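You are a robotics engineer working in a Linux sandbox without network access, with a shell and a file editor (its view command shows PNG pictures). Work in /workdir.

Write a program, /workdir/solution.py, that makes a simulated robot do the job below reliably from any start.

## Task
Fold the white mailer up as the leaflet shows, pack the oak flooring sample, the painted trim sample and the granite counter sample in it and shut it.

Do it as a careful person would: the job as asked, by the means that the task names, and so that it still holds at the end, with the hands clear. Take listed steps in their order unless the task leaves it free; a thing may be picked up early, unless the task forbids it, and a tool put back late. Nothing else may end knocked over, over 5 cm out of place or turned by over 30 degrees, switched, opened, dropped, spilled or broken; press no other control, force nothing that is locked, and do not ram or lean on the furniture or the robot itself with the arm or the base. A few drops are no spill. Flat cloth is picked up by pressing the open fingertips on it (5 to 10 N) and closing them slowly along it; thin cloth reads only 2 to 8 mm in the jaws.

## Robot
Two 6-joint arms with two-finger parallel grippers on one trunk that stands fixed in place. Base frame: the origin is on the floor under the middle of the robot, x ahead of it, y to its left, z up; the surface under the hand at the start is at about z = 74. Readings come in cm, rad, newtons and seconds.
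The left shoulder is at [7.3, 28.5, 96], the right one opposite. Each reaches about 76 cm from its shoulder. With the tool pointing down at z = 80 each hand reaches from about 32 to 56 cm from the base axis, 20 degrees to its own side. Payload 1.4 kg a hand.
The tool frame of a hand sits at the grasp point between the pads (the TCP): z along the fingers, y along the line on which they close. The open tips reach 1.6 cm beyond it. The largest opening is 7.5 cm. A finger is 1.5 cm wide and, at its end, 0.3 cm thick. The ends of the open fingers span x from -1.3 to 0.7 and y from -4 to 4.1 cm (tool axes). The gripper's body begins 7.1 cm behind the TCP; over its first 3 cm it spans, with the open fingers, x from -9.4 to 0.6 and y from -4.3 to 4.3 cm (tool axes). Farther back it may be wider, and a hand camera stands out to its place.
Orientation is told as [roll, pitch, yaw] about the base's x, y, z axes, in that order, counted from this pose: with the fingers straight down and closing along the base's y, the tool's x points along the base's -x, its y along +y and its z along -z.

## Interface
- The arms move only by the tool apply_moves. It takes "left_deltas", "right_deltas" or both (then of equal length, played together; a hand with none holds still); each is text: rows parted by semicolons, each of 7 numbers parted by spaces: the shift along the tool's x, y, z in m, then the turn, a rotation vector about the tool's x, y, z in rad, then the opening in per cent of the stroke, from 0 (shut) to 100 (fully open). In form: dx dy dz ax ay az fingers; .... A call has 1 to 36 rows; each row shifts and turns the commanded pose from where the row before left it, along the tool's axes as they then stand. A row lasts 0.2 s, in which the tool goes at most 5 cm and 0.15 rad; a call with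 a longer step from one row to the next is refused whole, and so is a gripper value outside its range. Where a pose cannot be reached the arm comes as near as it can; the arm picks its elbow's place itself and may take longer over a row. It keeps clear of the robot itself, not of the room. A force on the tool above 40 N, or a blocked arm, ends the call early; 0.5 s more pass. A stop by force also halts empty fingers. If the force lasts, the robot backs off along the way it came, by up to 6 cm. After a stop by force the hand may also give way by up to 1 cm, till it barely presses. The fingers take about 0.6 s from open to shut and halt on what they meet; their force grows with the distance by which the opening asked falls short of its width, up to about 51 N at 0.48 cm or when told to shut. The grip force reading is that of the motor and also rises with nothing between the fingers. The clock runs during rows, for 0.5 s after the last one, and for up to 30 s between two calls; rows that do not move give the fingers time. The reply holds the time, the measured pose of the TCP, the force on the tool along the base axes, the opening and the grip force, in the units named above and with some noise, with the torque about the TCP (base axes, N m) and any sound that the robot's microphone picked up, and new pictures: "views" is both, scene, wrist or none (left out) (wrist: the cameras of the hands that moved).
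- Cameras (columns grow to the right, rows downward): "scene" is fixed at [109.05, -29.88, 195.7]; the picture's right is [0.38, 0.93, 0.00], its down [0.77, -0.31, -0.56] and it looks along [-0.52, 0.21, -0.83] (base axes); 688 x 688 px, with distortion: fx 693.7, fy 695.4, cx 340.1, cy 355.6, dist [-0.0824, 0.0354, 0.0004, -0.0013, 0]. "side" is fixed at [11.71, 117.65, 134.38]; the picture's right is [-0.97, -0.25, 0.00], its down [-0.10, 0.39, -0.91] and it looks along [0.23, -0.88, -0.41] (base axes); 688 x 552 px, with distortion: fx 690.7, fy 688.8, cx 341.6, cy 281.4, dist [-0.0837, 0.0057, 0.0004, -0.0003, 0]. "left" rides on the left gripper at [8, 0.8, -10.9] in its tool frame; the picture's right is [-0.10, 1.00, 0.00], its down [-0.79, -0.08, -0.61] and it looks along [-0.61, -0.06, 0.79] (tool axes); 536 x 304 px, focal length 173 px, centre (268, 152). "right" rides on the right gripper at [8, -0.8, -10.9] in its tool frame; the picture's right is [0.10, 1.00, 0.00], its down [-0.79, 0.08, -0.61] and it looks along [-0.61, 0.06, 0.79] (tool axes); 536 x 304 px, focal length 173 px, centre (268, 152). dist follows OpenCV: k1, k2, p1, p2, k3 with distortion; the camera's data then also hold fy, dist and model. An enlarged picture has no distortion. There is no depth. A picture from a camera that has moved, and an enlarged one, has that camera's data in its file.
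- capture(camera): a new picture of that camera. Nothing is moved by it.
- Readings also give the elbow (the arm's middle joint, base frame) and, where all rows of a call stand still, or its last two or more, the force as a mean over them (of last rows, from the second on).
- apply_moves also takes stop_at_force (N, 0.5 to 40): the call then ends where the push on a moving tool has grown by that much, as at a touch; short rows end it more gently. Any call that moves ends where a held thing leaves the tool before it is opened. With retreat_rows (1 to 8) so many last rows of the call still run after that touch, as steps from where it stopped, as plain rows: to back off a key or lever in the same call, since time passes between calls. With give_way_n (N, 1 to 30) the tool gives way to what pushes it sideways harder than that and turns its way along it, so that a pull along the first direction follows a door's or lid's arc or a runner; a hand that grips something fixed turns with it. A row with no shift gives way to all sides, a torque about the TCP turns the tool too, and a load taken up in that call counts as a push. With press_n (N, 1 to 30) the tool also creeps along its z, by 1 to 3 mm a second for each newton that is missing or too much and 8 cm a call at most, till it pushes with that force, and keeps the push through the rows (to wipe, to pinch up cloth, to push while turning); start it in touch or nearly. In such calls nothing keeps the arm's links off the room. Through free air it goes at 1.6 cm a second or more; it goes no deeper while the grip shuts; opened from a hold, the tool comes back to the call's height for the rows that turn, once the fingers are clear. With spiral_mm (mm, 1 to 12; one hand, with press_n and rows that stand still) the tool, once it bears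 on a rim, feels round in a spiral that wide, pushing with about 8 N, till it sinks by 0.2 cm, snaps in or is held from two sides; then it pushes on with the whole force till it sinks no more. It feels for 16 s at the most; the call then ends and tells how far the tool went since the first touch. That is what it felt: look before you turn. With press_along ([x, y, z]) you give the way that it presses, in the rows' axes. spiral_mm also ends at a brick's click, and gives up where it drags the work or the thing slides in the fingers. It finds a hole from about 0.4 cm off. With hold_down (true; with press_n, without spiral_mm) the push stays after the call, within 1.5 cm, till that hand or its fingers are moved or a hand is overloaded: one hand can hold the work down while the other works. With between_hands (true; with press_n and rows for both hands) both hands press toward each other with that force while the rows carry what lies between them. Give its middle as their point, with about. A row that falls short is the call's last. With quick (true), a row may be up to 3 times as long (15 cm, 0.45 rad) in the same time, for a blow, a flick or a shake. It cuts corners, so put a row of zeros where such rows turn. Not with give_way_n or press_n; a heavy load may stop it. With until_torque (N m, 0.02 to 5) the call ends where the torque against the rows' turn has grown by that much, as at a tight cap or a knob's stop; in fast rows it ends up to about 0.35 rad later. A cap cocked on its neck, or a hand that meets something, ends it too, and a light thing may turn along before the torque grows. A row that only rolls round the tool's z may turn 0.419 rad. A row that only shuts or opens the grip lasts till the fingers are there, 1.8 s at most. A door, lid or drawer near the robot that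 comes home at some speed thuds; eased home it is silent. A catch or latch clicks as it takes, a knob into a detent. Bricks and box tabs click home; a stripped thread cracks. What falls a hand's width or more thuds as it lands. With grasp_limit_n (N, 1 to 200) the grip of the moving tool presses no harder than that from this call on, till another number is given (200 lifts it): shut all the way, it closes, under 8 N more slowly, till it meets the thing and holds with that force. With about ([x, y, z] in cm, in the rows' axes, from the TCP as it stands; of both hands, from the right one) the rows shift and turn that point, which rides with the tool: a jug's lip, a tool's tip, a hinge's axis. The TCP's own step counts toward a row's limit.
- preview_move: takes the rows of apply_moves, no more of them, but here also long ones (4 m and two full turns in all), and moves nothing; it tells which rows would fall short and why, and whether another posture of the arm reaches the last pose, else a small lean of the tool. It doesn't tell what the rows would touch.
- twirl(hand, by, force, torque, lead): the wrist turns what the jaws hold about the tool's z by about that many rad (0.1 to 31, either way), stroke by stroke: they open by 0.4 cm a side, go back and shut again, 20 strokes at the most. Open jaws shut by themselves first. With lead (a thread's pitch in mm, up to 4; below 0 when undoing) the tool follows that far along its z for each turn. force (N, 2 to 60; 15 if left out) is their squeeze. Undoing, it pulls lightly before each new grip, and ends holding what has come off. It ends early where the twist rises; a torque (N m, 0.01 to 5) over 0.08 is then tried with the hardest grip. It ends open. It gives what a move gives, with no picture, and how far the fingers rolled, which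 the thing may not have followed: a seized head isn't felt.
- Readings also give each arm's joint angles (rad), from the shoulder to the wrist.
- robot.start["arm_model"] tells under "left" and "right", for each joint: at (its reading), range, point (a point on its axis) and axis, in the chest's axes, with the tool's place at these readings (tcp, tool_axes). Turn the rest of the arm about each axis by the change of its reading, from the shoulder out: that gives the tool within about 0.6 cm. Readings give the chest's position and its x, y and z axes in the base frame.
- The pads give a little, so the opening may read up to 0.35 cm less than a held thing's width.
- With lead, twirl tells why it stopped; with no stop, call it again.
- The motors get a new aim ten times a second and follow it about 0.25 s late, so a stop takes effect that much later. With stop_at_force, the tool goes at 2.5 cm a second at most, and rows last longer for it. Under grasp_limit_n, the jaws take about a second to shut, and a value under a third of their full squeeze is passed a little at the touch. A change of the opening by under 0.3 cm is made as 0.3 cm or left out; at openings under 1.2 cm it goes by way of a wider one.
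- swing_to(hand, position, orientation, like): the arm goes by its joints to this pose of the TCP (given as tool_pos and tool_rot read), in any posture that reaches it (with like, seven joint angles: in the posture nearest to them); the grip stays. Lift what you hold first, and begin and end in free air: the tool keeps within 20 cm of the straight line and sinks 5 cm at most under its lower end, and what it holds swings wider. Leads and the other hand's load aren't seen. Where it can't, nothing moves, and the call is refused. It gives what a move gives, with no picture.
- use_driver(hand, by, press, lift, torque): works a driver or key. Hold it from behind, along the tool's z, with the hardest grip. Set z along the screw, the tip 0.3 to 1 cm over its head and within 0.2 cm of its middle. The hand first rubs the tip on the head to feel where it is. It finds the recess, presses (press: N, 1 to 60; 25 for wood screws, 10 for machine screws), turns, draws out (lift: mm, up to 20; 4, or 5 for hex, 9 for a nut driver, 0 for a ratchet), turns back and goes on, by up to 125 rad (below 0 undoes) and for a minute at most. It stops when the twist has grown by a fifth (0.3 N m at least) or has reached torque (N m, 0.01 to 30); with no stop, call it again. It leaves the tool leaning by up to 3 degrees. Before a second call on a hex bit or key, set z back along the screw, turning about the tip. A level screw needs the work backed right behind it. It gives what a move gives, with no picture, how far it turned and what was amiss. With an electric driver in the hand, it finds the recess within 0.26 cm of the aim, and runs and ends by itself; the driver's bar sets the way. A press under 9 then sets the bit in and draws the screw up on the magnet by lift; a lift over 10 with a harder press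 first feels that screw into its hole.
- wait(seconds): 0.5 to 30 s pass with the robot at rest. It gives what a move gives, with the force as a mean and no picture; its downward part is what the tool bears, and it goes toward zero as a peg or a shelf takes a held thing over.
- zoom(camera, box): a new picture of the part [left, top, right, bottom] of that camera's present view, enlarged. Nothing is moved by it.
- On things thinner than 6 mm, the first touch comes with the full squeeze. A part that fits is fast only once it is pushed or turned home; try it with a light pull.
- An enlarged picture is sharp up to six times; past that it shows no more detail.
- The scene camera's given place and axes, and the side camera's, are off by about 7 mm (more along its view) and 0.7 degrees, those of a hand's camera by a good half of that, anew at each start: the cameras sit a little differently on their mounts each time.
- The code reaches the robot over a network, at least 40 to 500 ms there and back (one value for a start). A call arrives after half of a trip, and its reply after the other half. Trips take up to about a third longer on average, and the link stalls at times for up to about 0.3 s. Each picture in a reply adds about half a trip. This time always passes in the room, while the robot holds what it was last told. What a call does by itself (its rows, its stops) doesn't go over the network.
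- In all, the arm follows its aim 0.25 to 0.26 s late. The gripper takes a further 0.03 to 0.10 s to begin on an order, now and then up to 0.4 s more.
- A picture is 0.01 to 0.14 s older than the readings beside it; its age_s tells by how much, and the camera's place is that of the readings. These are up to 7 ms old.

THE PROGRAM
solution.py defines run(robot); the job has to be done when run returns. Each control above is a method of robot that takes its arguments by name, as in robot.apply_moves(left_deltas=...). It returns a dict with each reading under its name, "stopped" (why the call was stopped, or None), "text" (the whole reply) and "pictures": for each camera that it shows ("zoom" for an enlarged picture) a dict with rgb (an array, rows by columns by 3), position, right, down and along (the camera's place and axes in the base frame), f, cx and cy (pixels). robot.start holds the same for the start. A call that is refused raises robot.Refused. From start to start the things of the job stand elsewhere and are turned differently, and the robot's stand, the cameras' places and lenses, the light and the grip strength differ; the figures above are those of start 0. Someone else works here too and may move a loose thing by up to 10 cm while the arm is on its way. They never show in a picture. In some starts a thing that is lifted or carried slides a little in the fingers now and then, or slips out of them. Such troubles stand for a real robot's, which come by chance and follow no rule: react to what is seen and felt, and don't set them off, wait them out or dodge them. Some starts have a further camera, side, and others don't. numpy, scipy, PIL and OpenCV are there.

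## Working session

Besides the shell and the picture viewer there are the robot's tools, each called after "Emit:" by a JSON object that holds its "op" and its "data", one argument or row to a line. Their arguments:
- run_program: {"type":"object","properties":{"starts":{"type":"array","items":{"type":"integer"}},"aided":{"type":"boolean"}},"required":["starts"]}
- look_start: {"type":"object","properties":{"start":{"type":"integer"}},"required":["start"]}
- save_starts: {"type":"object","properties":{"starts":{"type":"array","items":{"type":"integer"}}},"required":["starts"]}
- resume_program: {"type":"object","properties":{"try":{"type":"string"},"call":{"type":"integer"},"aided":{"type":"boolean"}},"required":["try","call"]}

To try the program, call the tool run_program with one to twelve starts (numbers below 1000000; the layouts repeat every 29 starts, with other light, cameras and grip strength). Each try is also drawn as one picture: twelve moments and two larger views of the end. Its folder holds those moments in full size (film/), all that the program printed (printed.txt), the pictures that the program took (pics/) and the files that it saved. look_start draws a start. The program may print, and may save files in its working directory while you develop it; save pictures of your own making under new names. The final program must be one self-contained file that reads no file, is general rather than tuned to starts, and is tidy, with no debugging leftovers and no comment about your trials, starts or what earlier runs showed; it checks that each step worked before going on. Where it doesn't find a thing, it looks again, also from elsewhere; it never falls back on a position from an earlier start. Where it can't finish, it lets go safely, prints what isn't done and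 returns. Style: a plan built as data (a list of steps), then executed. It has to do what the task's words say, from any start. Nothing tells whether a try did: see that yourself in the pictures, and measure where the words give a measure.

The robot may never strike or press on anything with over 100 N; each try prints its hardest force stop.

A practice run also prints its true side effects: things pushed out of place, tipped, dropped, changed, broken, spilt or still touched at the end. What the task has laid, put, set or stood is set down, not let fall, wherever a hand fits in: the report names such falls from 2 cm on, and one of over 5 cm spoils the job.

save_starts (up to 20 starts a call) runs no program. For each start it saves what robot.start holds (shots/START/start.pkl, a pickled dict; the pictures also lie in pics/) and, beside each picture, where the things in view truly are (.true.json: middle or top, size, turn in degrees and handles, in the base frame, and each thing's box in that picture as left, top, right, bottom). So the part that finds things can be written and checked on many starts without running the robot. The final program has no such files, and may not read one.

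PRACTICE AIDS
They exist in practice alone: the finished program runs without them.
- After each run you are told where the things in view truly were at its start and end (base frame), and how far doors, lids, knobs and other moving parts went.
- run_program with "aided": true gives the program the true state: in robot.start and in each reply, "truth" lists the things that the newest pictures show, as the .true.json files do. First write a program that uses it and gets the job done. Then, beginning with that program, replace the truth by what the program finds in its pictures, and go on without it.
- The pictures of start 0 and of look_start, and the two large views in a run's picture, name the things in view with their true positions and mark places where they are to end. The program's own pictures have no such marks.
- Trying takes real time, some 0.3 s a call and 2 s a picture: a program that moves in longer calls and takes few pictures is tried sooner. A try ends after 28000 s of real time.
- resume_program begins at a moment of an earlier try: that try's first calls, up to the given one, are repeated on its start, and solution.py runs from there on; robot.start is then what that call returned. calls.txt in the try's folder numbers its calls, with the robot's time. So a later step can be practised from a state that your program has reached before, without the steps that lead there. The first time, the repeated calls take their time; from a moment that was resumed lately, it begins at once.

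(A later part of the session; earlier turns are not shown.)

```bash
cd /workdir/dev; cat src/50_steps.py
```

```text
# ---------------------------------------------------------------- the steps

HANDLE = 56
BANKS = (11, 8, 14, 11, 6, 17)


class Job(Hands):
    locked = {}

    def slide_to(self, place):
        """Drags the blank by a fingertip on each side wall."""
        turn, at, start = tool(-65, 10, 0), (0, 13), self.eyes.place.copy()
        places = np.linspace(start, place, 2 + int(np.linalg.norm((place - start) * [1, 1, 0.25]) / 1.2))
        paths = {}
        for side in SIDES:
            keys = [self.key(side, (*at, CARD), turn, push=-8 * Z, pace=2, place=p) for p in places]
            pull = unit(keys[-1].position - keys[0].position + 1e-6)
            paths[side] = [*self.press_keys(side, at, turn, 8), *(k._replace(push=k.push + 6 * pull) for k in keys[1:]),
                           keys[-1]._replace(push=keys[-1].push + 7 * pull),
                           *[self.key(side, (*at, CARD), turn, place=place)] * 2, self.key(side, (*at, 4), turn, place=place)]
        self.reach({side: keys[0] for side, keys in paths.items()})
        self.rig.move({side: keys[1:] for side, keys in paths.items()})
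        self.eyes.look('slid')

    def lift_back_ear(self, side, attempt=0):
        self.lift_edge(side, (8.4 - 0.5 * (attempt % 3), 9), 4.85, BANKS[attempt], 90)
        self.eyes.look('ear lifted')

    def fold_back_ear(self, side):
        turn, hinge = tool(0, 12, 25), vec(8.4, 9, 0.15)
        self.arrive(side, self.key(side, hinge + (0, 6, 6), turn), self.floor_hold(-side), 7)
        self.move(side, self.key(side, hinge + (0, 6, 1), turn, pace=2),
                  *self.crease(side, hinge, Y, Z, 3.6, turn, 30, 172, 1.6, 2, 1.2), self.key(side, hinge + (0, 0, 8), turn))
        self.eyes.look('ear folded')

    def inner_rise(self, side):
        return sum(self.eyes.angle[sided(side, name)] for name in ("outer wall", "wall top", "inner wall"))

    def lift_inner_wall(self, side, attempt=0):
        self.lift_edge(side, (0, 16.9), 6.9, BANKS[attempt], 90)
        self.eyes.look('inner lifted')

    def flap_key(self, side, angle, along, gap, pitch=0, slide=0, **more):
        """The key with the jaws on an inner wall that stands at an angle, with the floor tipped about its front crease."""
        tip, hinge = about(Y, -pitch), vec(-5.4, 0, 0.15)
        at = vec(2, 16.9 + along * cos(angle), 0.4 + along * sin(angle))
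        return self.key(side, hinge + tip @ (at - hinge) + slide * X, tip @ tool(0, 0, 90 - angle), gap, **more)

    def take_inner_wall(self, side):
        def by_edge(beyond, **more):
            return self.key(side, edge - beyond * turn[:, 2], turn, 4.5, **more)

        rise, turn = max(self.inner_rise(side), 33), tool(0, 0, 90 - HANDLE)
        edge = vec(2, 16.9 + 6.9 * cos(rise), 0.3 + 6.9 * sin(rise))
        self.arrive(side, by_edge(3), self.floor_hold(-side), 11)
        self.move(side, by_edge(-1.6, pace=1.6), self.flap_key(side, HANDLE, 3.2, 4.5, pace=1),
                  *[self.flap_key(side, HANDLE, 2.4, 0)] * 3, self.flap_key(side, HANDLE, 2.4, 0, push=-2 * Z), grasp_limit_n=60)
        self.eyes.look('flap gripped')
        if self.rig.arms[side].gap < 0.12:
            raise Trouble("the flap is not in the jaws")

    def crease_front_wall(self, side):
        """Tips the floor forward by a side flap, so that the table bends the front wall."""
        top, slide = 72, 44 - (self.eyes.place[0] - 5.4)
        keys = [self.flap_key(side, HANDLE, 2.4, 0, pitch, min(slide, 3 * sin(2 * pitch) + 33 * (1 - cos(pitch))), push=-3 * Z, pace=1.8)
                for pitch in np.linspace(0, top, 13)]
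        ending = [self.flap_key(side, 42, along, gap, 0, 0.7) for along, gap in ((2.4, 0), (2.4, 3), (2.4, 3), (9.5, 3))]
        self.rest(-side)
        self.move(side, *keys, *keys[-1:] * 5)
        self.eyes.look('tipped')
        self.move(side, *keys[::-1], *ending)
        self.eyes.look('front creased')

    def fold_front_wall(self, side):
        """Bends the front wall well past upright with the near finger's pad, so that it stays standing."""
        def key(angle, shift=(0, 0, 0), force=3, **more):
            ray, onward = vec(-cos(angle), 0, sin(angle)), vec(sin(angle), 0, cos(angle))
            at = vec(-5.4, 5, 0.15) + (7.06 * ray - 2 * Z if angle < 90 else 5.06 * ray) - 0.15 * onward + shift
            return self.key(side, at, tool(-90, 30), np.interp(angle, (45, 110), (7, 3.2)), -1,
                            push=force * (onward - np.interp(angle, (40, 70), (1, 0)) * ray), **{"pace": 1.4, **more})

        start = max(self.eyes.angle["front wall"], 27)
        self.arrive(side, key(start, (-1.3, 0, 6), 0, pace=3), self.press_keys(-side, (4.2, 4), tool(-10, 5, 24), 21), 10)
        self.move(side, key(start, (-1.3, 0, 0), 0, pace=2), key(start, force=0),
                  *(key(angle) for angle in np.linspace(start, 145, 8)), *[key(145)] * 3)
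        self.eyes.look('front over')
        blocked = self.tip(side, -1)[2]
        for force in range(14, 32, 2):
            self.move(side, *[key(145)._replace(push=force * self.frame(side)[0] @ vec(0.3, 0, -0.95))] * 3)
            log('    force', force, '%.2f' % (blocked - self.tip(side, -1)[2]))
            if blocked - self.tip(side, -1)[2] > 1.1:
                break
        self.rig.wait(3)
        self.eyes.look('front over')
        self.move(side, key(145))
        self.move(side, key(130, force=0), key(100, force=0), self.wall_key(side, 5.4, 5, pace=1.5))
        self.eyes.look('front folded')

    def take_back_ear(self, side, goal):
        """Grips a back ear and gives the keys that take the back wall to an angle by it."""
        def key(angle, gap, back=0, **more):
            turn = tool(0, 5 + angle - wall)
            along, out = 4.2, 2.3
            at = vec(5.4 + along * cos(angle) - out * sin(angle), 9, 0.15 + along * sin(angle) + out * cos(angle))
            return self.key(side, at - back * turn[:, 2], turn, gap, **more)

        wall = self.eyes.angle["back wall"]
        self.reach({side: key(wall, 4, 5)})
        self.eyes.look('over ear')
        wall = self.eyes.angle["back wall"]
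        self.move(side, key(wall, 4, 4), key(wall, 4, pace=1.5), key(wall, 0), key(wall, 0), grasp_limit_n=60)
        return [key(angle, 0, push=-(3 + angle / 20) * Z, pace=1) for angle in np.linspace(wall, goal, 2 + int((goal - wall) / 7))]

    def wall_key(self, side, height, gap, **more):
        """The key with the jaws over the upright front wall's top edge."""
        return self.key(side, (-5.4, 5.3, height), tool(-90, 41), gap, **more)

    def hold_front_wall(self, side):
        if np.linalg.norm(self.rig.arms[side].key.position - self.wall_key(side, 5.4, 5).position) > 1.5:
            self.reach({side: self.wall_key(side, 10, 5)})
        self.move(side, self.wall_key(side, 5.4, 5, pace=2), *[self.wall_key(side, 5.4, 0)] * 2,
                  self.wall_key(side, 5.4, 0, push=-7 * Z), grasp_limit_n=40)
        self.eyes.look('wall held')

    def release_front_wall(self, side):
        self.let_go(side, 3, 6 * Z + 3 * Y)
        self.eyes.look('released')

    def fold_front_ear(self, side):
        turn, hinge = tool(-90, 46, 8), vec(-5.7, 9, 4.2)
        start = min(0, self.eyes.angle[sided(side, "front ear")])
        behind = hinge + about(Z, -start) @ vec(-2.3, 3.4, 0)
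        self.reach({side: self.key(side, behind + 6 * Z, turn)})
        self.move(side, self.key(side, behind, turn, pace=2),
                  *self.crease(side, hinge, Y, X, 3.4, turn, start, 160, 2.0, 1.5), self.key(side, hinge + (3, 3, 6), turn))
        self.eyes.look('front ear')

    def raise_back_wall(self):
        self.move(LEFT, *self.take_back_ear(LEFT, 48))
        self.eyes.look('back half')
        self.release_front_wall(RIGHT)
        stroke = self.take_back_ear(RIGHT, 90)
        self.eyes.look('both')
        before = self.eyes.place.copy()
        self.carry(SIDES, vec(38, 0.7 * before[1], 0))
        stroke = [self.moved(key, before, self.eyes.place) for key in stroke]
        self.let_go(LEFT, 4, 6 * Z - 3 * X)
        self.move(LEFT, self.scoop_key(LEFT, 24, 12, 10, 48, pace=4))
        self.eyes.look('left off')
        self.move(RIGHT, *stroke)
        self.eyes.look('back held')

    def scoop_key(self, side, y, z, lean, bank, gap=0, **more):
        """The key with the inner finger's tip at a point of the side's cross-section."""
        return self.key(side, (0.8, y, z), about(X, -bank) @ tool(0, lean), gap, -1, **{"pace": 1.2, **more})

    def raise_side(self, side):
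        """Lifts the outer wall by the foot of the inner one, gets under it and pushes it upright."""
        def by_foot(angle):
            ray = vec(0, cos(angle), sin(angle))
            return self.scoop_key(side, *(vec(0, 9.33, 0.15) + 8.1 * ray)[1:], 10, 48, push=-3 * ray)

        edge = 16.9 + 6.9 * cos(max(25, self.inner_rise(side)))
        self.reach({side: self.scoop_key(side, edge + 2.5, 3.5, 10, 48)}, 10)
        self.move(side, self.scoop_key(side, edge + 1, 0.9, 10, 48), self.scoop_key(side, 18.6, 0.8, 10, 48),
                  *map(by_foot, (5, 15, 25, 35, 45, 55, 65, 65)), self.scoop_key(side, 17.5, 5.5, 10, 48), self.scoop_key(side, 18, 1.6, 10, 48))
        self.eyes.look('outer half')
        self.move(side, *(self.scoop_key(side, *point) for point in (
            (15.2, 1.2, 10, 48), (14.7, 3.7, 16, 56), (13.6, 6.8, 24, 64, 3), (11.8, 10, 34, 64, 6.4), (8.8, 10.9, 42, 58, 7), (6, 10, 42, 50, 6.4))))
        self.eyes.look('outer up')

    def ridge_key(self, side, z, gap, force=0, **more):
        return self.key(side, (1.5, 9, z), tool(0, 42), gap, push=-force * Z, **more)._replace(lever=vec(0.6, 0, -5.6))

    def roll_side(self, side):
        self.move(side, *(self.scoop_key(side, y, z, 42, bank, gap) for y, z, bank, gap in (
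            (4.8, 8.3, 34, 5.8), (4.4, 6.3, 16, 5.4), (5.2, 4.6, 5, 4.4))))
        self.eyes.look('inner down')

    def seat_side(self, side):
        """Presses the ridge level, squeezes the inner wall home and eases off, till the tabs drop into their slots."""
        def press(gap, force, rows=1):
            return [self.ridge_key(side, 2.2, gap, force, pace=1)] * rows

        before = self.rig.clicks
        self.move(side, self.ridge_key(side, 3.2, 3, pace=1), *press(2.4, 8), grasp_limit_n=60)
        for squeeze in (12, 17, 8, 20, 14):
            for tag, keys in (('level', press(2.4, 19, 5)), ('squeeze', press(2.4, squeeze) + press(0, squeeze, 6)), ('open', press(1.4, 20, 4)),
                              ('ease', [key for force in range(18, 4, -2) for key in press(2, force)])):
                self.move(side, *keys)
                self.eyes.look(tag)
            if self.rig.clicks - before >= 2:
                break
        self.locked[side] = self.rig.clicks - before >= 2
        self.move(side, *press(2, 22, 4))
        self.eyes.look('home')
        self.move(side, *press(0, 12, 4), grasp_limit_n=25)
        self.eyes.look('clamped')

    def release_back_ear(self):
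        self.let_go(RIGHT, 2, 6 * Z)
        self.eyes.look('ear let go')

    def release_side(self, side):
        self.let_go(side, 3, 8 * Z - 2 * X)
        self.eyes.look('side let go')

    def pack(self, name, layer):
        t = self.eyes.samples[name]; width = t['size'][1]
        side = LEFT if (about(Z, -self.eyes.place[2]) @ (vec(*t['centre']) - vec(*self.eyes.place[:2], 0)))[1] > 0 else RIGHT
        arm = self.rig.arms[side]

        def grip(place, lean, height, gap, **more):
            return self.key(side, (0, 0, 0.35 + 0.55 * sin(lean) + height), tool(-90, lean), gap, place=place, **more)

        def ease(place, lean):
            return min(0.25, *(arm.solve(*grip(place, lean, height, 0)[:2])[1] for height in (0, 5))) - lean / 1000

        place, lean = max(((vec(*t['centre'][:2], t['yaw'] + turn), lean) for turn in (90, -90) for lean in (25, 32, 40)), key=lambda c: ease(*c))
        log('     ', name, side, place, lean, ease(place, lean))
        if ease(place, lean) < 0:
            raise Trouble("out of reach")
        axes, origin = self.frame(side)
        x, y, _ = axes.T @ (vec(*place[:2], 0) - origin)
        over = grip(place, lean, 4, FULL_GAP)
        self.reach({side: over._replace(position=over.position + max(0, 28 - y) * axes[:, 1] * (x > 0)), -side: self.rest_key(-side)}, 10)
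        self.move(side, over)
        self.move(side, grip(place, lean, 0, FULL_GAP, pace=1.3), *[grip(place, lean, 0, 0)] * 3, grasp_limit_n=60)
        self.eyes.look('gripped')
        floor = CARD + 1.6 * layer
        beside = self.key(side, (-1, 23, 11), tool(-90, lean))
        axes, origin = self.frame(side)
        x, y, _ = axes.T @ (vec(*place[:2], 0) - origin)
        wide = grip(place, lean, 5, 0)
        wide = wide._replace(position=wide.position + max(0, 28 - y) * axes[:, 1] * (x > 0))
        self.move(side, grip(place, lean, 3, 0, pace=1.5), wide, *arm.swing(wide, beside), grip(None, lean, 10.5, 0))
        self.eyes.look('over box')
        self.move(side, grip(None, lean, floor + 1, 0, pace=1.8), grip(None, lean, floor, 0, pace=0.6), grip(None, lean, floor, 0, push=-3 * Z))
        self.eyes.look('set down')
        self.move(side, *[grip(None, lean, floor, width + 0.7)] * 4, grip(None, lean, 11, width + 0.7, pace=2), beside._replace(gap=width + 0.7))
        self.eyes.look('packed')

    def on_lid(self, tilt, bend, beyond, y):
        """A point on the tuck, or for `beyond` below 0 on the lid, with the lid tilted forward from upright."""
        angle = tilt + bend * (beyond > 0)
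        hinge = vec(5.4 + 7.06 * cos(self.eyes.angle["back wall"]), y, 7.2)
        return hinge + 10.39 * vec(-sin(tilt), 0, cos(tilt)) + beyond * vec(-sin(angle), 0, cos(angle))

    def lid_tilt(self):
        return self.eyes.angle["back wall"] + self.eyes.angle["lid"] - 90

    def fold_tuck(self):
        def clamp(tilt, y, gap, **more):
            return self.key(RIGHT, self.on_lid(tilt, 0, -6.3, y), about(Y, -tilt) @ tool(-89, 73), gap, **more)

        def key(bend, radius=4.6, y=3.5, **more):
            return self.key(LEFT, self.on_lid(0, bend, radius, y), tool(-78, 72), **{"pace": 1.4, **more})

        tilt = self.lid_tilt()
        behind = tilt * 3.4 + self.eyes.angle["tuck"] - 40
        self.reach({LEFT: key(behind, 5, 13, pace=3), RIGHT: clamp(tilt, 16, 5)}, 18)
        self.move(RIGHT, clamp(tilt, 5.2, 5, pace=2), *[clamp(tilt, 5.2, 0)] * 3, clamp(0, 5.2, 0, push=-5 * Z), grasp_limit_n=200)
        self.eyes.look('lid held')
        held, strokes = self.rig.arms[RIGHT].key, []
        self.move(LEFT, key(behind, 5, pace=2), key(-10))
        for bends in ((-10, 0, 10, 20, 30, 40), (50, 60, 70, 80, 90), (100, 110, 120, 130, 135, 135, 135, 135, 135)):
            keys = [key(bend, push=3.5 * vec(-cos(bend), 0, -sin(bend))) for bend in bends]
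            strokes.append({LEFT: keys, RIGHT: [held._replace(push=held.push - k.push * (1, 1, 0)) for k in keys]})
        for stroke in strokes:
            self.rig.move(stroke)
            self.eyes.look('tuck over')
        self.rig.move({LEFT: [key(110), key(80), key(60, 6, 13, pace=3), self.wing_key(LEFT, -15, 10, 1)], RIGHT: [held]})
        self.eyes.look('tuck folded')

    def release_lid(self):
        self.let_go(RIGHT, 3, 11 * Y + 3 * Z)
        self.move(RIGHT, self.wing_key(RIGHT, -15, 10, 1))
        self.eyes.look('lid let go')

    def wing_key(self, side, angle, radius, gap, **more):
        """The key with the jaws' front finger at an angle round a wing's hinge."""
        turn = tool(np.interp(angle, (60, 140), (-78, -89)), 70)
        return self.key(side, (5.4 - radius * sin(angle), 8.2 + radius * cos(angle), 12.2), turn, gap, -1, **more)

    def fold_wing(self, side):
        self.move(side, self.wing_key(side, -15, 8, 1), self.wing_key(side, -20, 4.2, 1),
                  *(self.wing_key(side, angle, radius, gap, pace=1.2) for angle, radius, gap in (
                      (10, 4.2, 0), (35, 4.2, 2), (60, 4.2, 5), (85, 4, 6), (110, 3.6, 6), (130, 3.4, 5))))
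        self.eyes.look('wing swept')
        self.move(side, self.wing_key(side, 160, 3, 2.4, pace=1), *[self.wing_key(side, 174, 3, 0)] * 6, grasp_limit_n=25)
        self.eyes.look('wing pinched')

    def release_wings(self):
        self.rig.wait(2)
        self.rig.move({side: [self.wing_key(side, 130, 3.4, 5, pace=1.5), self.wing_key(side, 90, 4, 6), self.wing_key(side, 30, 9, 6)] for side in SIDES})
        self.eyes.look('wings let go')

    def shut_lid(self):
        def straddle(tilt, bend, y=5.3, slack=0, down=3.3, **more):
            ends = self.on_lid(tilt, bend, -3.3, y), self.on_lid(tilt, bend, down, y)
            fingers, span = tool(-78, 70)[:, 2], ends[0] - ends[1]
            span = span - Y * (span @ fingers) / fingers[1]
            turn = np.column_stack([cross(unit(span), fingers), unit(span), fingers])
            gap = min(FULL_GAP, np.linalg.norm(span) + 0.35 + slack)
            return self.key(LEFT, sum(ends) / 2 - (0.55 + slack / 2) * turn[:, 0], turn, gap, **more)

        def press(tilt, roll, lean, gap=FULL_GAP, **more):
            turn = tool(-78, lean) @ about(Z, roll)
            return self.key(LEFT, self.on_lid(tilt, 0, -3.3, 5.3) + 0.15 * Z - 0.55 * turn[:, 0], turn, gap, 1, **more)

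        tilt, bend = self.lid_tilt(), self.eyes.angle["tuck"]
        self.rig.move({LEFT: [straddle(tilt, bend, 13, 2)], RIGHT: [self.wing_key(RIGHT, 30, 14, 6)]})
        self.rig.settle(LEFT)
        self.eyes.look('by lid')
        self.move(LEFT, straddle(tilt, bend, slack=2, pace=2), straddle(tilt, bend),
                  *(straddle(t, max(b, bend), pace=1.2) for t, b in ((12, 85), (24, 100), (36, 112), (47, 118))))
        self.eyes.look('lid 47')
        self.move(LEFT, *(straddle(t, b, down=d, pace=0.8) for t, b, d in ((55, 120, 3.3), (63, 118, 3), (70, 110, 2.2))))
        self.eyes.look('lid 63')
        self.move(LEFT, press(74, 10, 66, 5.5, pace=0.8), press(82, -5, 58, pace=0.8), press(90, -10, 45, pace=0.8),
                  *[press(90, -10, 45, push=-7 * Z)] * 8)
        self.eyes.look('lid down')
        self.move(LEFT, press(90, -10, 45), self.key(LEFT, (-3, 8, 14), tool(-78, 45), FULL_GAP, pace=1.5))
        self.eyes.look('lid let go')
        self.rig.wait(3)
        self.eyes.look('end')
```

```bash
cd /workdir/dev; cat exp/head.py; cat exp/e29.py; cat exp/e22.py; cat exp/e28.py; cat resume.py; cat build.sh; cat lg.sh; cat mont.py; ls ../runs/033_start25; cat ../runs/033_start25/log.txt
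```

```text
import pickle, traceback
np.set_printoptions(suppress=True, precision=2, linewidth=200)
def log(*a):
    open('log.txt', 'a').write(' '.join(str(x) for x in a) + '\n')
STARTS = {0:(31.9,-15.1),1:(27.4,-9.0),2:(28.7,-6.6),3:(29.7,3.5),4:(31.4,-7.4),5:(41.1,-4.9),6:(46.6,-1.5),7:(36.2,-7.3),8:(27.7,2.4),9:(42.3,-3.1),10:(38.4,-13.7),11:(42.4,-3.4),12:(43.0,-4.9),13:(39.1,-1.0),14:(41.3,10.7),15:(27.5,-10.3),16:(44.5,0.8),17:(42.9,-3.2),18:(44.2,-13.9),19:(36.2,-24.5),20:(46.0,8.7),21:(42.6,-1.4),22:(42.2,9.3),23:(42.8,-4.4),24:(41.0,3.7),25:(39.4,3.9),26:(38.7,8.5),27:(33.1,4.4),28:(34.7,-6.1)}
def which(place): return min(STARTS, key=lambda s: np.hypot(*(vec(*STARTS[s]) - place[:2])))
class Tap:
    """Records every call."""
    def __init__(s, robot): s.r = robot; s.start = robot.start; s.Refused = robot.Refused; s.n = 0; s.rec = []; s.keep('start', {}, robot.start)
    def keep(s, name, kw, r):
        s.rec.append((name, kw, {k: v for k, v in r.items() if k != 'pictures'}, {c: {**p, 'rgb': cv2.imencode('.png', p['rgb'])[1]} for c, p in r.get('pictures', {}).items() if c != 'zoom'}))
    def dump(s): pickle.dump(s.rec, open('rec.pkl', 'wb'))
    def __getattr__(s, name):
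        if name == 'snap': raise AttributeError(name)
        f = getattr(s.r, name)
        def call(**kw):
            r = f(**kw); s.n += 1; s.keep(name, kw, r)
            extra = [l for l in r['text'].split('\n') if not l.startswith(('t:', 'left_', 'right_', 'chest', 'truth')) and 'pics/' not in l and 'joints allow' not in l and l.strip()]
            if extra and name not in ('zoom', 'capture'): log('   call', s.n, '|'.join(extra)[:230])
            return r
        return call
HOLDING = ('crease_front_wall', 'carry', 'rock_back', 'take_front_wall', 'fold_front_wall', 'hold_front_wall', 'fold_front_ear', 'raise_back_wall', 'roll_side', 'clamp_side', 'push_front_wall', 'leave_front_wall', 'raise_side', 'seat_side', 'release_back_ear', 'fold_wing', 'release_lid', 'pack')
states = {}
def play(J, steps):
    troubles = 0
    for step in steps:
        check = step[-1] if callable(step[-1]) else None
        name, *a = step[:-1] if check else step
        if name == 'slide_to' and check(): continue
        for attempt in range(6 if name.startswith('lift') else 3):
            log('==', name, a, 'call', J.rig.robot.n)
            states[J.rig.robot.n] = ({s: {**m.__dict__, 'key': tuple(m.key)} for s, m in J.rig.arms.items()}, J.eyes.place.copy(), dict(J.eyes.angle), dict(J.eyes.samples))
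            pickle.dump(states, open('states.pkl', 'wb'))
            try: getattr(J, name)(*a, *([attempt] if name.startswith('lift') else []))
            except Trouble as e:
                log('TROUBLE', e)
                for s in SIDES: log('   ', NAME[s], J.tip(s), J.rig.arms[s].force, J.rig.arms[s].joints)
                J.eyes.look('TROUBLE'); J.rig.robot.dump()
                if str(e) != 'out of reach':
                    troubles += 1
                    if troubles > 5 or name in HOLDING: return
                    try:
                        for s in SIDES: J.let_go(s, 3, 8 * Z + 3 * Y)
                    except Trouble as e: return log('TROUBLE again', e)
                    if not check and attempt < 1: continue
            except Exception: log(traceback.format_exc()); J.rig.robot.dump(); return
            J.rig.robot.dump()
            if not check or check(): break
        else:
            if name != 'slide_to': return log('GAVE UP')
    return True
def run(robot):
    rig = Rig(Tap(robot)); J = Job(rig, Eyes(rig)); restore(J); A = J.eyes.angle
    play(J, [('fold_tuck',), ('fold_wing', 1), ('release_lid',), ('fold_wing', -1), ('release_wings',), ('shut_lid',)])
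def run(robot):
    rig = Rig(Tap(robot)); J = Job(rig, Eyes(rig)); s = which(J.eyes.place); log('start', s, J.eyes.place); A = J.eyes.angle
    goal = vec(*{24: (37, 1, 0), 25: (37, 2, 0), 9: (39, -2, 0), 7: (36, -7, 0), 2: (34.3, -9.7, 0), 13: (36, -2, 0), 28: (36, -6, 0), 0: (35, -11, 2), 6: (38, -3, 0)}[s])
    plan = [('slide_to', goal, lambda: np.linalg.norm((J.eyes.place - goal) * [1, .5, .25]) < 1.0)]
    for d in SIDES:
        plan += [('lift_back_ear', d, lambda d=d: A[sided(d, 'back ear')] > 26), ('fold_back_ear', d, lambda d=d: A[sided(d, 'back ear')] > 70), ('lift_inner_wall', d, lambda d=d: J.inner_rise(d) > 25 or A[sided(d, 'inner wall')] > 12)]
    plan += [('take_inner_wall', -1), ('crease_front_wall', -1), ('fold_front_wall', 1, lambda: A['front wall'] > 72), ('hold_front_wall', 1), ('fold_front_ear', -1), ('hold_front_wall', -1), ('release_front_wall', 1), ('fold_front_ear', 1), ('raise_back_wall',)]
    plan += [('raise_side', 1, lambda: A['left outer wall'] > 60), ('roll_side', 1), ('seat_side', 1), ('release_back_ear',)]
    if not play(J, plan): return
    if not J.locked[1] and not play(J, [('push_front_wall', -1), ('seat_side', 1), ('leave_front_wall', -1)]): return
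    if not J.locked[1]:
        play(J, [('release_side', 1)])
        return log('left not locked')
    if not play(J, [('raise_side', -1, lambda: A['right outer wall'] > 60), ('roll_side', -1), ('seat_side', -1), ('carry', SIDES, vec(38, 0, 0)), ('release_side', 1), ('release_side', -1)]): return
    if min(A['left outer wall'], A['right outer wall']) < 80: return log('sides not locked')
    plan = [('pack', n, i) for i, n in enumerate(('oak flooring sample', 'painted trim sample', 'granite counter sample'))]
    plan += [('fold_tuck',), ('fold_wing', 1), ('release_lid',), ('fold_wing', -1), ('release_wings',), ('shut_lid',)]
    play(J, plan)
def run(robot):
    rig = Rig(Tap(robot)); J = Job(rig, Eyes(rig)); restore(J); A = J.eyes.angle
    if not play(J, [('roll_side', 1), ('seat_side', 1)]): return
    if not J.locked[1]: return log('left not locked')
    if not play(J, [('release_back_ear',), ('raise_side', -1), ('roll_side', -1), ('seat_side', -1), ('carry', SIDES, vec(38, 0, 0)), ('release_side', 1), ('release_side', -1)]): return
    if not J.locked[-1]: return log('right not locked')
    plan = [('pack', n, i) for i, n in enumerate(('oak flooring sample', 'painted trim sample', 'granite counter sample'))]
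    plan += [('fold_tuck',), ('fold_wing', 1), ('release_lid',), ('fold_wing', -1), ('release_wings',), ('shut_lid',)]
    play(J, plan)
"""resume.py RUN CALL: writes exp/state.py with the program's own state at that call"""
import sys,pickle,base64,numpy as np
S=pickle.load(open('/workdir/runs/%s/states.pkl'%sys.argv[1],'rb')); print(sorted(S))
open('/workdir/dev/exp/state.py','w').write('import base64\nSTATE = pickle.loads(base64.b64decode(%r))\n'%base64.b64encode(pickle.dumps(S[int(sys.argv[2])]))+'''def restore(J):
    for s, a in STATE[0].items(): J.rig.arms[s].__dict__.update({**a, 'key': Key(*a['key'])})
    J.eyes.place = STATE[1]; J.eyes.angle.update(STATE[2]); J.eyes.samples.update(STATE[3])
''')
#!/bin/bash
# usage: build.sh [exp/state.py] exp/NAME.py   (aided experiment)
cd /workdir/dev; cat src/10_model.py src/20_arm.py src/30_truth.py src/40_hands.py src/5*.py exp/head.py $@ > ../solution.py; python3 -m py_compile ../solution.py && wc -l ../solution.py
#!/bin/bash
# usage: lg.sh 008_start7  -> one line per look
python3 - "$@" <<'P'
import sys,re
t=open('/workdir/runs/%s/log.txt'%sys.argv[1]).read()
t=t.replace(' \n         ',' | ').replace('np.float64','')
t=re.sub(r'\[\s+','[',t); t=re.sub(r'  +',' ',t); t=re.sub(r'\.(\s|\])',r'\1',t)
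if len(sys.argv)>2 and sys.argv[2]=='s': t=re.sub(r' \| .*','',t)
print('\n'.join(l[:260] for l in t.split('\n')))
P
import sys,glob,cv2,numpy as np
d=sorted(glob.glob('/workdir/runs/*'))[-1] if len(sys.argv)<2 or sys.argv[1]=='-' else '/workdir/runs/'+sys.argv[1]
pat=sys.argv[2] if len(sys.argv)>2 else 's[0-9]*.png'
nc=int(sys.argv[3]) if len(sys.argv)>3 else 4
W=int(sys.argv[4]) if len(sys.argv)>4 else 400
fs=sorted(sum((glob.glob(d+'/'+p) for p in pat.split(',')),[]))
ims=[]
for f in fs:
    im=cv2.imread(f); H=int(W*0.8); k=min(W/im.shape[1],H/im.shape[0]); im=cv2.resize(im,None,fx=k,fy=k,interpolation=cv2.INTER_AREA)
    im=(255*(im/255.)**0.8).astype('u1'); o=np.zeros((H,W,3),'u1'); o[:im.shape[0],:im.shape[1]]=im[:H,:W]
    cv2.putText(o,f.split('/')[-1][:-4],(3,16),0,0.55,(0,255,255),2); ims.append(o)
while len(ims)%nc: ims.append(ims[0]*0)
cv2.imwrite('/workdir/pics/m.png',np.vstack([np.hstack(ims[i:i+nc]) for i in range(0,len(ims),nc)])); print(d,len(fs))
calls.txt
film
film.png
log.txt
pics
printed.txt
rec.pkl
s00.png
s01.png
s02.png
s03.png
s04.png
s05.png
s06.png
s07.png
s08.png
s09.png
s10.png
s11.png
s12.png
s13.png
s14.png
s15.png
s16.png
solution.py
states.pkl
== fold_tuck [] call 0
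0 lid held     t367 [37.4  2.  -2. ] tilt 0 fw=89 bw=89 lfe=90 lbe=90 low=90 lwt=88 liw=91 rfe=90 rbe=90 row=90 rwt=88 riw=92 
         l tip [ 9.8 11.7 20.4] gap 0.00 F [-1.  0. -0.] r tip [ 5.9 -6.8 11. ] gap 0.22 F [ 0. -1.  3.]
1 tuck over    t372 [36.6  1.6  4. ] tilt 0 lid=2 tuck=29 rw=8 
         l tip [ 4.8  4.  21. ] gap 0.00 F [5. 1. 2.] r tip [ 5.9 -7.2 11. ] gap 0.28 F [-4. -4.  6.]
2 tuck over    t373 [36.6  1.6  4. ] tilt 0 tuck=56 
         l tip [ 4.   3.7 19.2] gap 0.00 F [1. 3. 9.] r tip [ 5.7 -7.  11. ] gap 0.28 F [-1. -2.  3.]
3 tuck over    t376 [36.6  1.7  2. ] tilt 0 lid=0 tuck=63 rw=6 
         l tip [ 6.3  3.2 18. ] gap 0.00 F [-1.  1.  9.] r tip [ 5.7 -6.7 11. ] gap 0.25 F [ 0. -2.  4.]
4 tuck folded  t380 [35.9  2.2  2. ] tilt 0 lid=-1 tuck=32 rw=4 
         l tip [ 9.  17.4 12. ] gap 0.99 F [-2. -2. -1.] r tip [ 6.  -7.1 11. ] gap 0.25 F [-1. -0.  3.]
== fold_wing [1] call 17
5 wing swept   t384 [36.   2.2  2. ] tilt 0 lw=124 
         l tip [ 4.7  6.1 11.8] gap 4.99 F [-5.  1.  1.] r tip [ 5.9 -7.1 11. ] gap 0.25 F [-1. -0.  4.]
6 wing pinched t387 [35.6  2.1  3. ] tilt 0 lw=172 
         l tip [ 5.6  5.3 11.6] gap 0.65 F [-2. -1.  0.] r tip [ 6.1 -7.1 11. ] gap 0.25 F [-1. -0.  2.]
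== release_lid [] call 21
7 lid let go   t391 [35.5  1.9  5. ] tilt 0 rw=1 
         l tip [ 5.6  5.3 11.6] gap 0.59 F [-0. -1. -1.] r tip [  7.8 -17.8  12.2] gap 0.99 F [ 1. -1.  0.]
== fold_wing [-1] call 26
8 wing swept   t395 [35.3  1.8  6. ] tilt 0 rw=126 
         l tip [ 5.7  5.2 11.6] gap 0.59 F [ 1.  3. -0.] r tip [ 5.  -6.1 11.9] gap 4.99 F [-6. -2. -0.]
9 wing pinched t398 [34.9  1.9  4. ] tilt 0 rw=172 
         l tip [ 5.7  5.3 11.6] gap 0.59 F [-1.  1. -0.] r tip [ 5.6 -5.3 11.8] gap 0.59 F [ 6. -0.  0.]
== release_wings [] call 30
10 wings let go t402 [35.   1.9  4. ] tilt 0 lw=103 rw=97 
         l tip [ 3.9 16.6 12.3] gap 6.04 F [-0. -0. -2.] r tip [  4.  -16.5  12.6] gap 6.04 F [ 0. -0.  0.]
== shut_lid [] call 36
11 by lid       t406 [35.   1.9  4. ] tilt 0  
         l tip [ 6.4 13.2 17.4] gap 7.50 F [-1. -0.  0.] r tip [  1.6 -20.8  12.3] gap 6.04 F [-1.  0.  0.]
12 lid 47       t410 [35.   1.9  4. ] tilt 0 bw=91 lid=61 
         l tip [-1.2  4.9 13. ] gap 3.72 F [-1. -1.  1.] r tip [  1.6 -20.8  12.3] gap 6.04 F [-1.  0.  0.]
13 lid 63       t412 [35.   1.9  4. ] tilt 0 lid=77 
         l tip [-2.5  4.8 10.6] gap 3.72 F [ 0.  0. -0.] r tip [  1.6 -20.8  12.3] gap 6.04 F [-2.  0.  0.]
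14 lid down     t416 [34.9  1.9  4. ] tilt 0 lid=87 tuck=29 
         l tip [-4.5  3.8  8.2] gap 7.50 F [0. 0. 7.] r tip [  1.7 -20.8  12.3] gap 6.04 F [-1.  1. -1.]
15 lid let go   t419 [34.9  1.9  4. ] tilt 0 lid=53 
         l tip [-3.1  8.  14.4] gap 7.50 F [-1. -1. -3.] r tip [  1.7 -20.8  12.3] gap 6.04 F [-2.  1. -1.]
16 end          t423 [34.9  1.9  4. ] tilt 0  
         l tip [-3.1  8.  14.4] gap 7.50 F [ 0. -1. -1.] r tip [  1.7 -20.8  12.3] gap 6.04 F [-0.  1.  0.]
```

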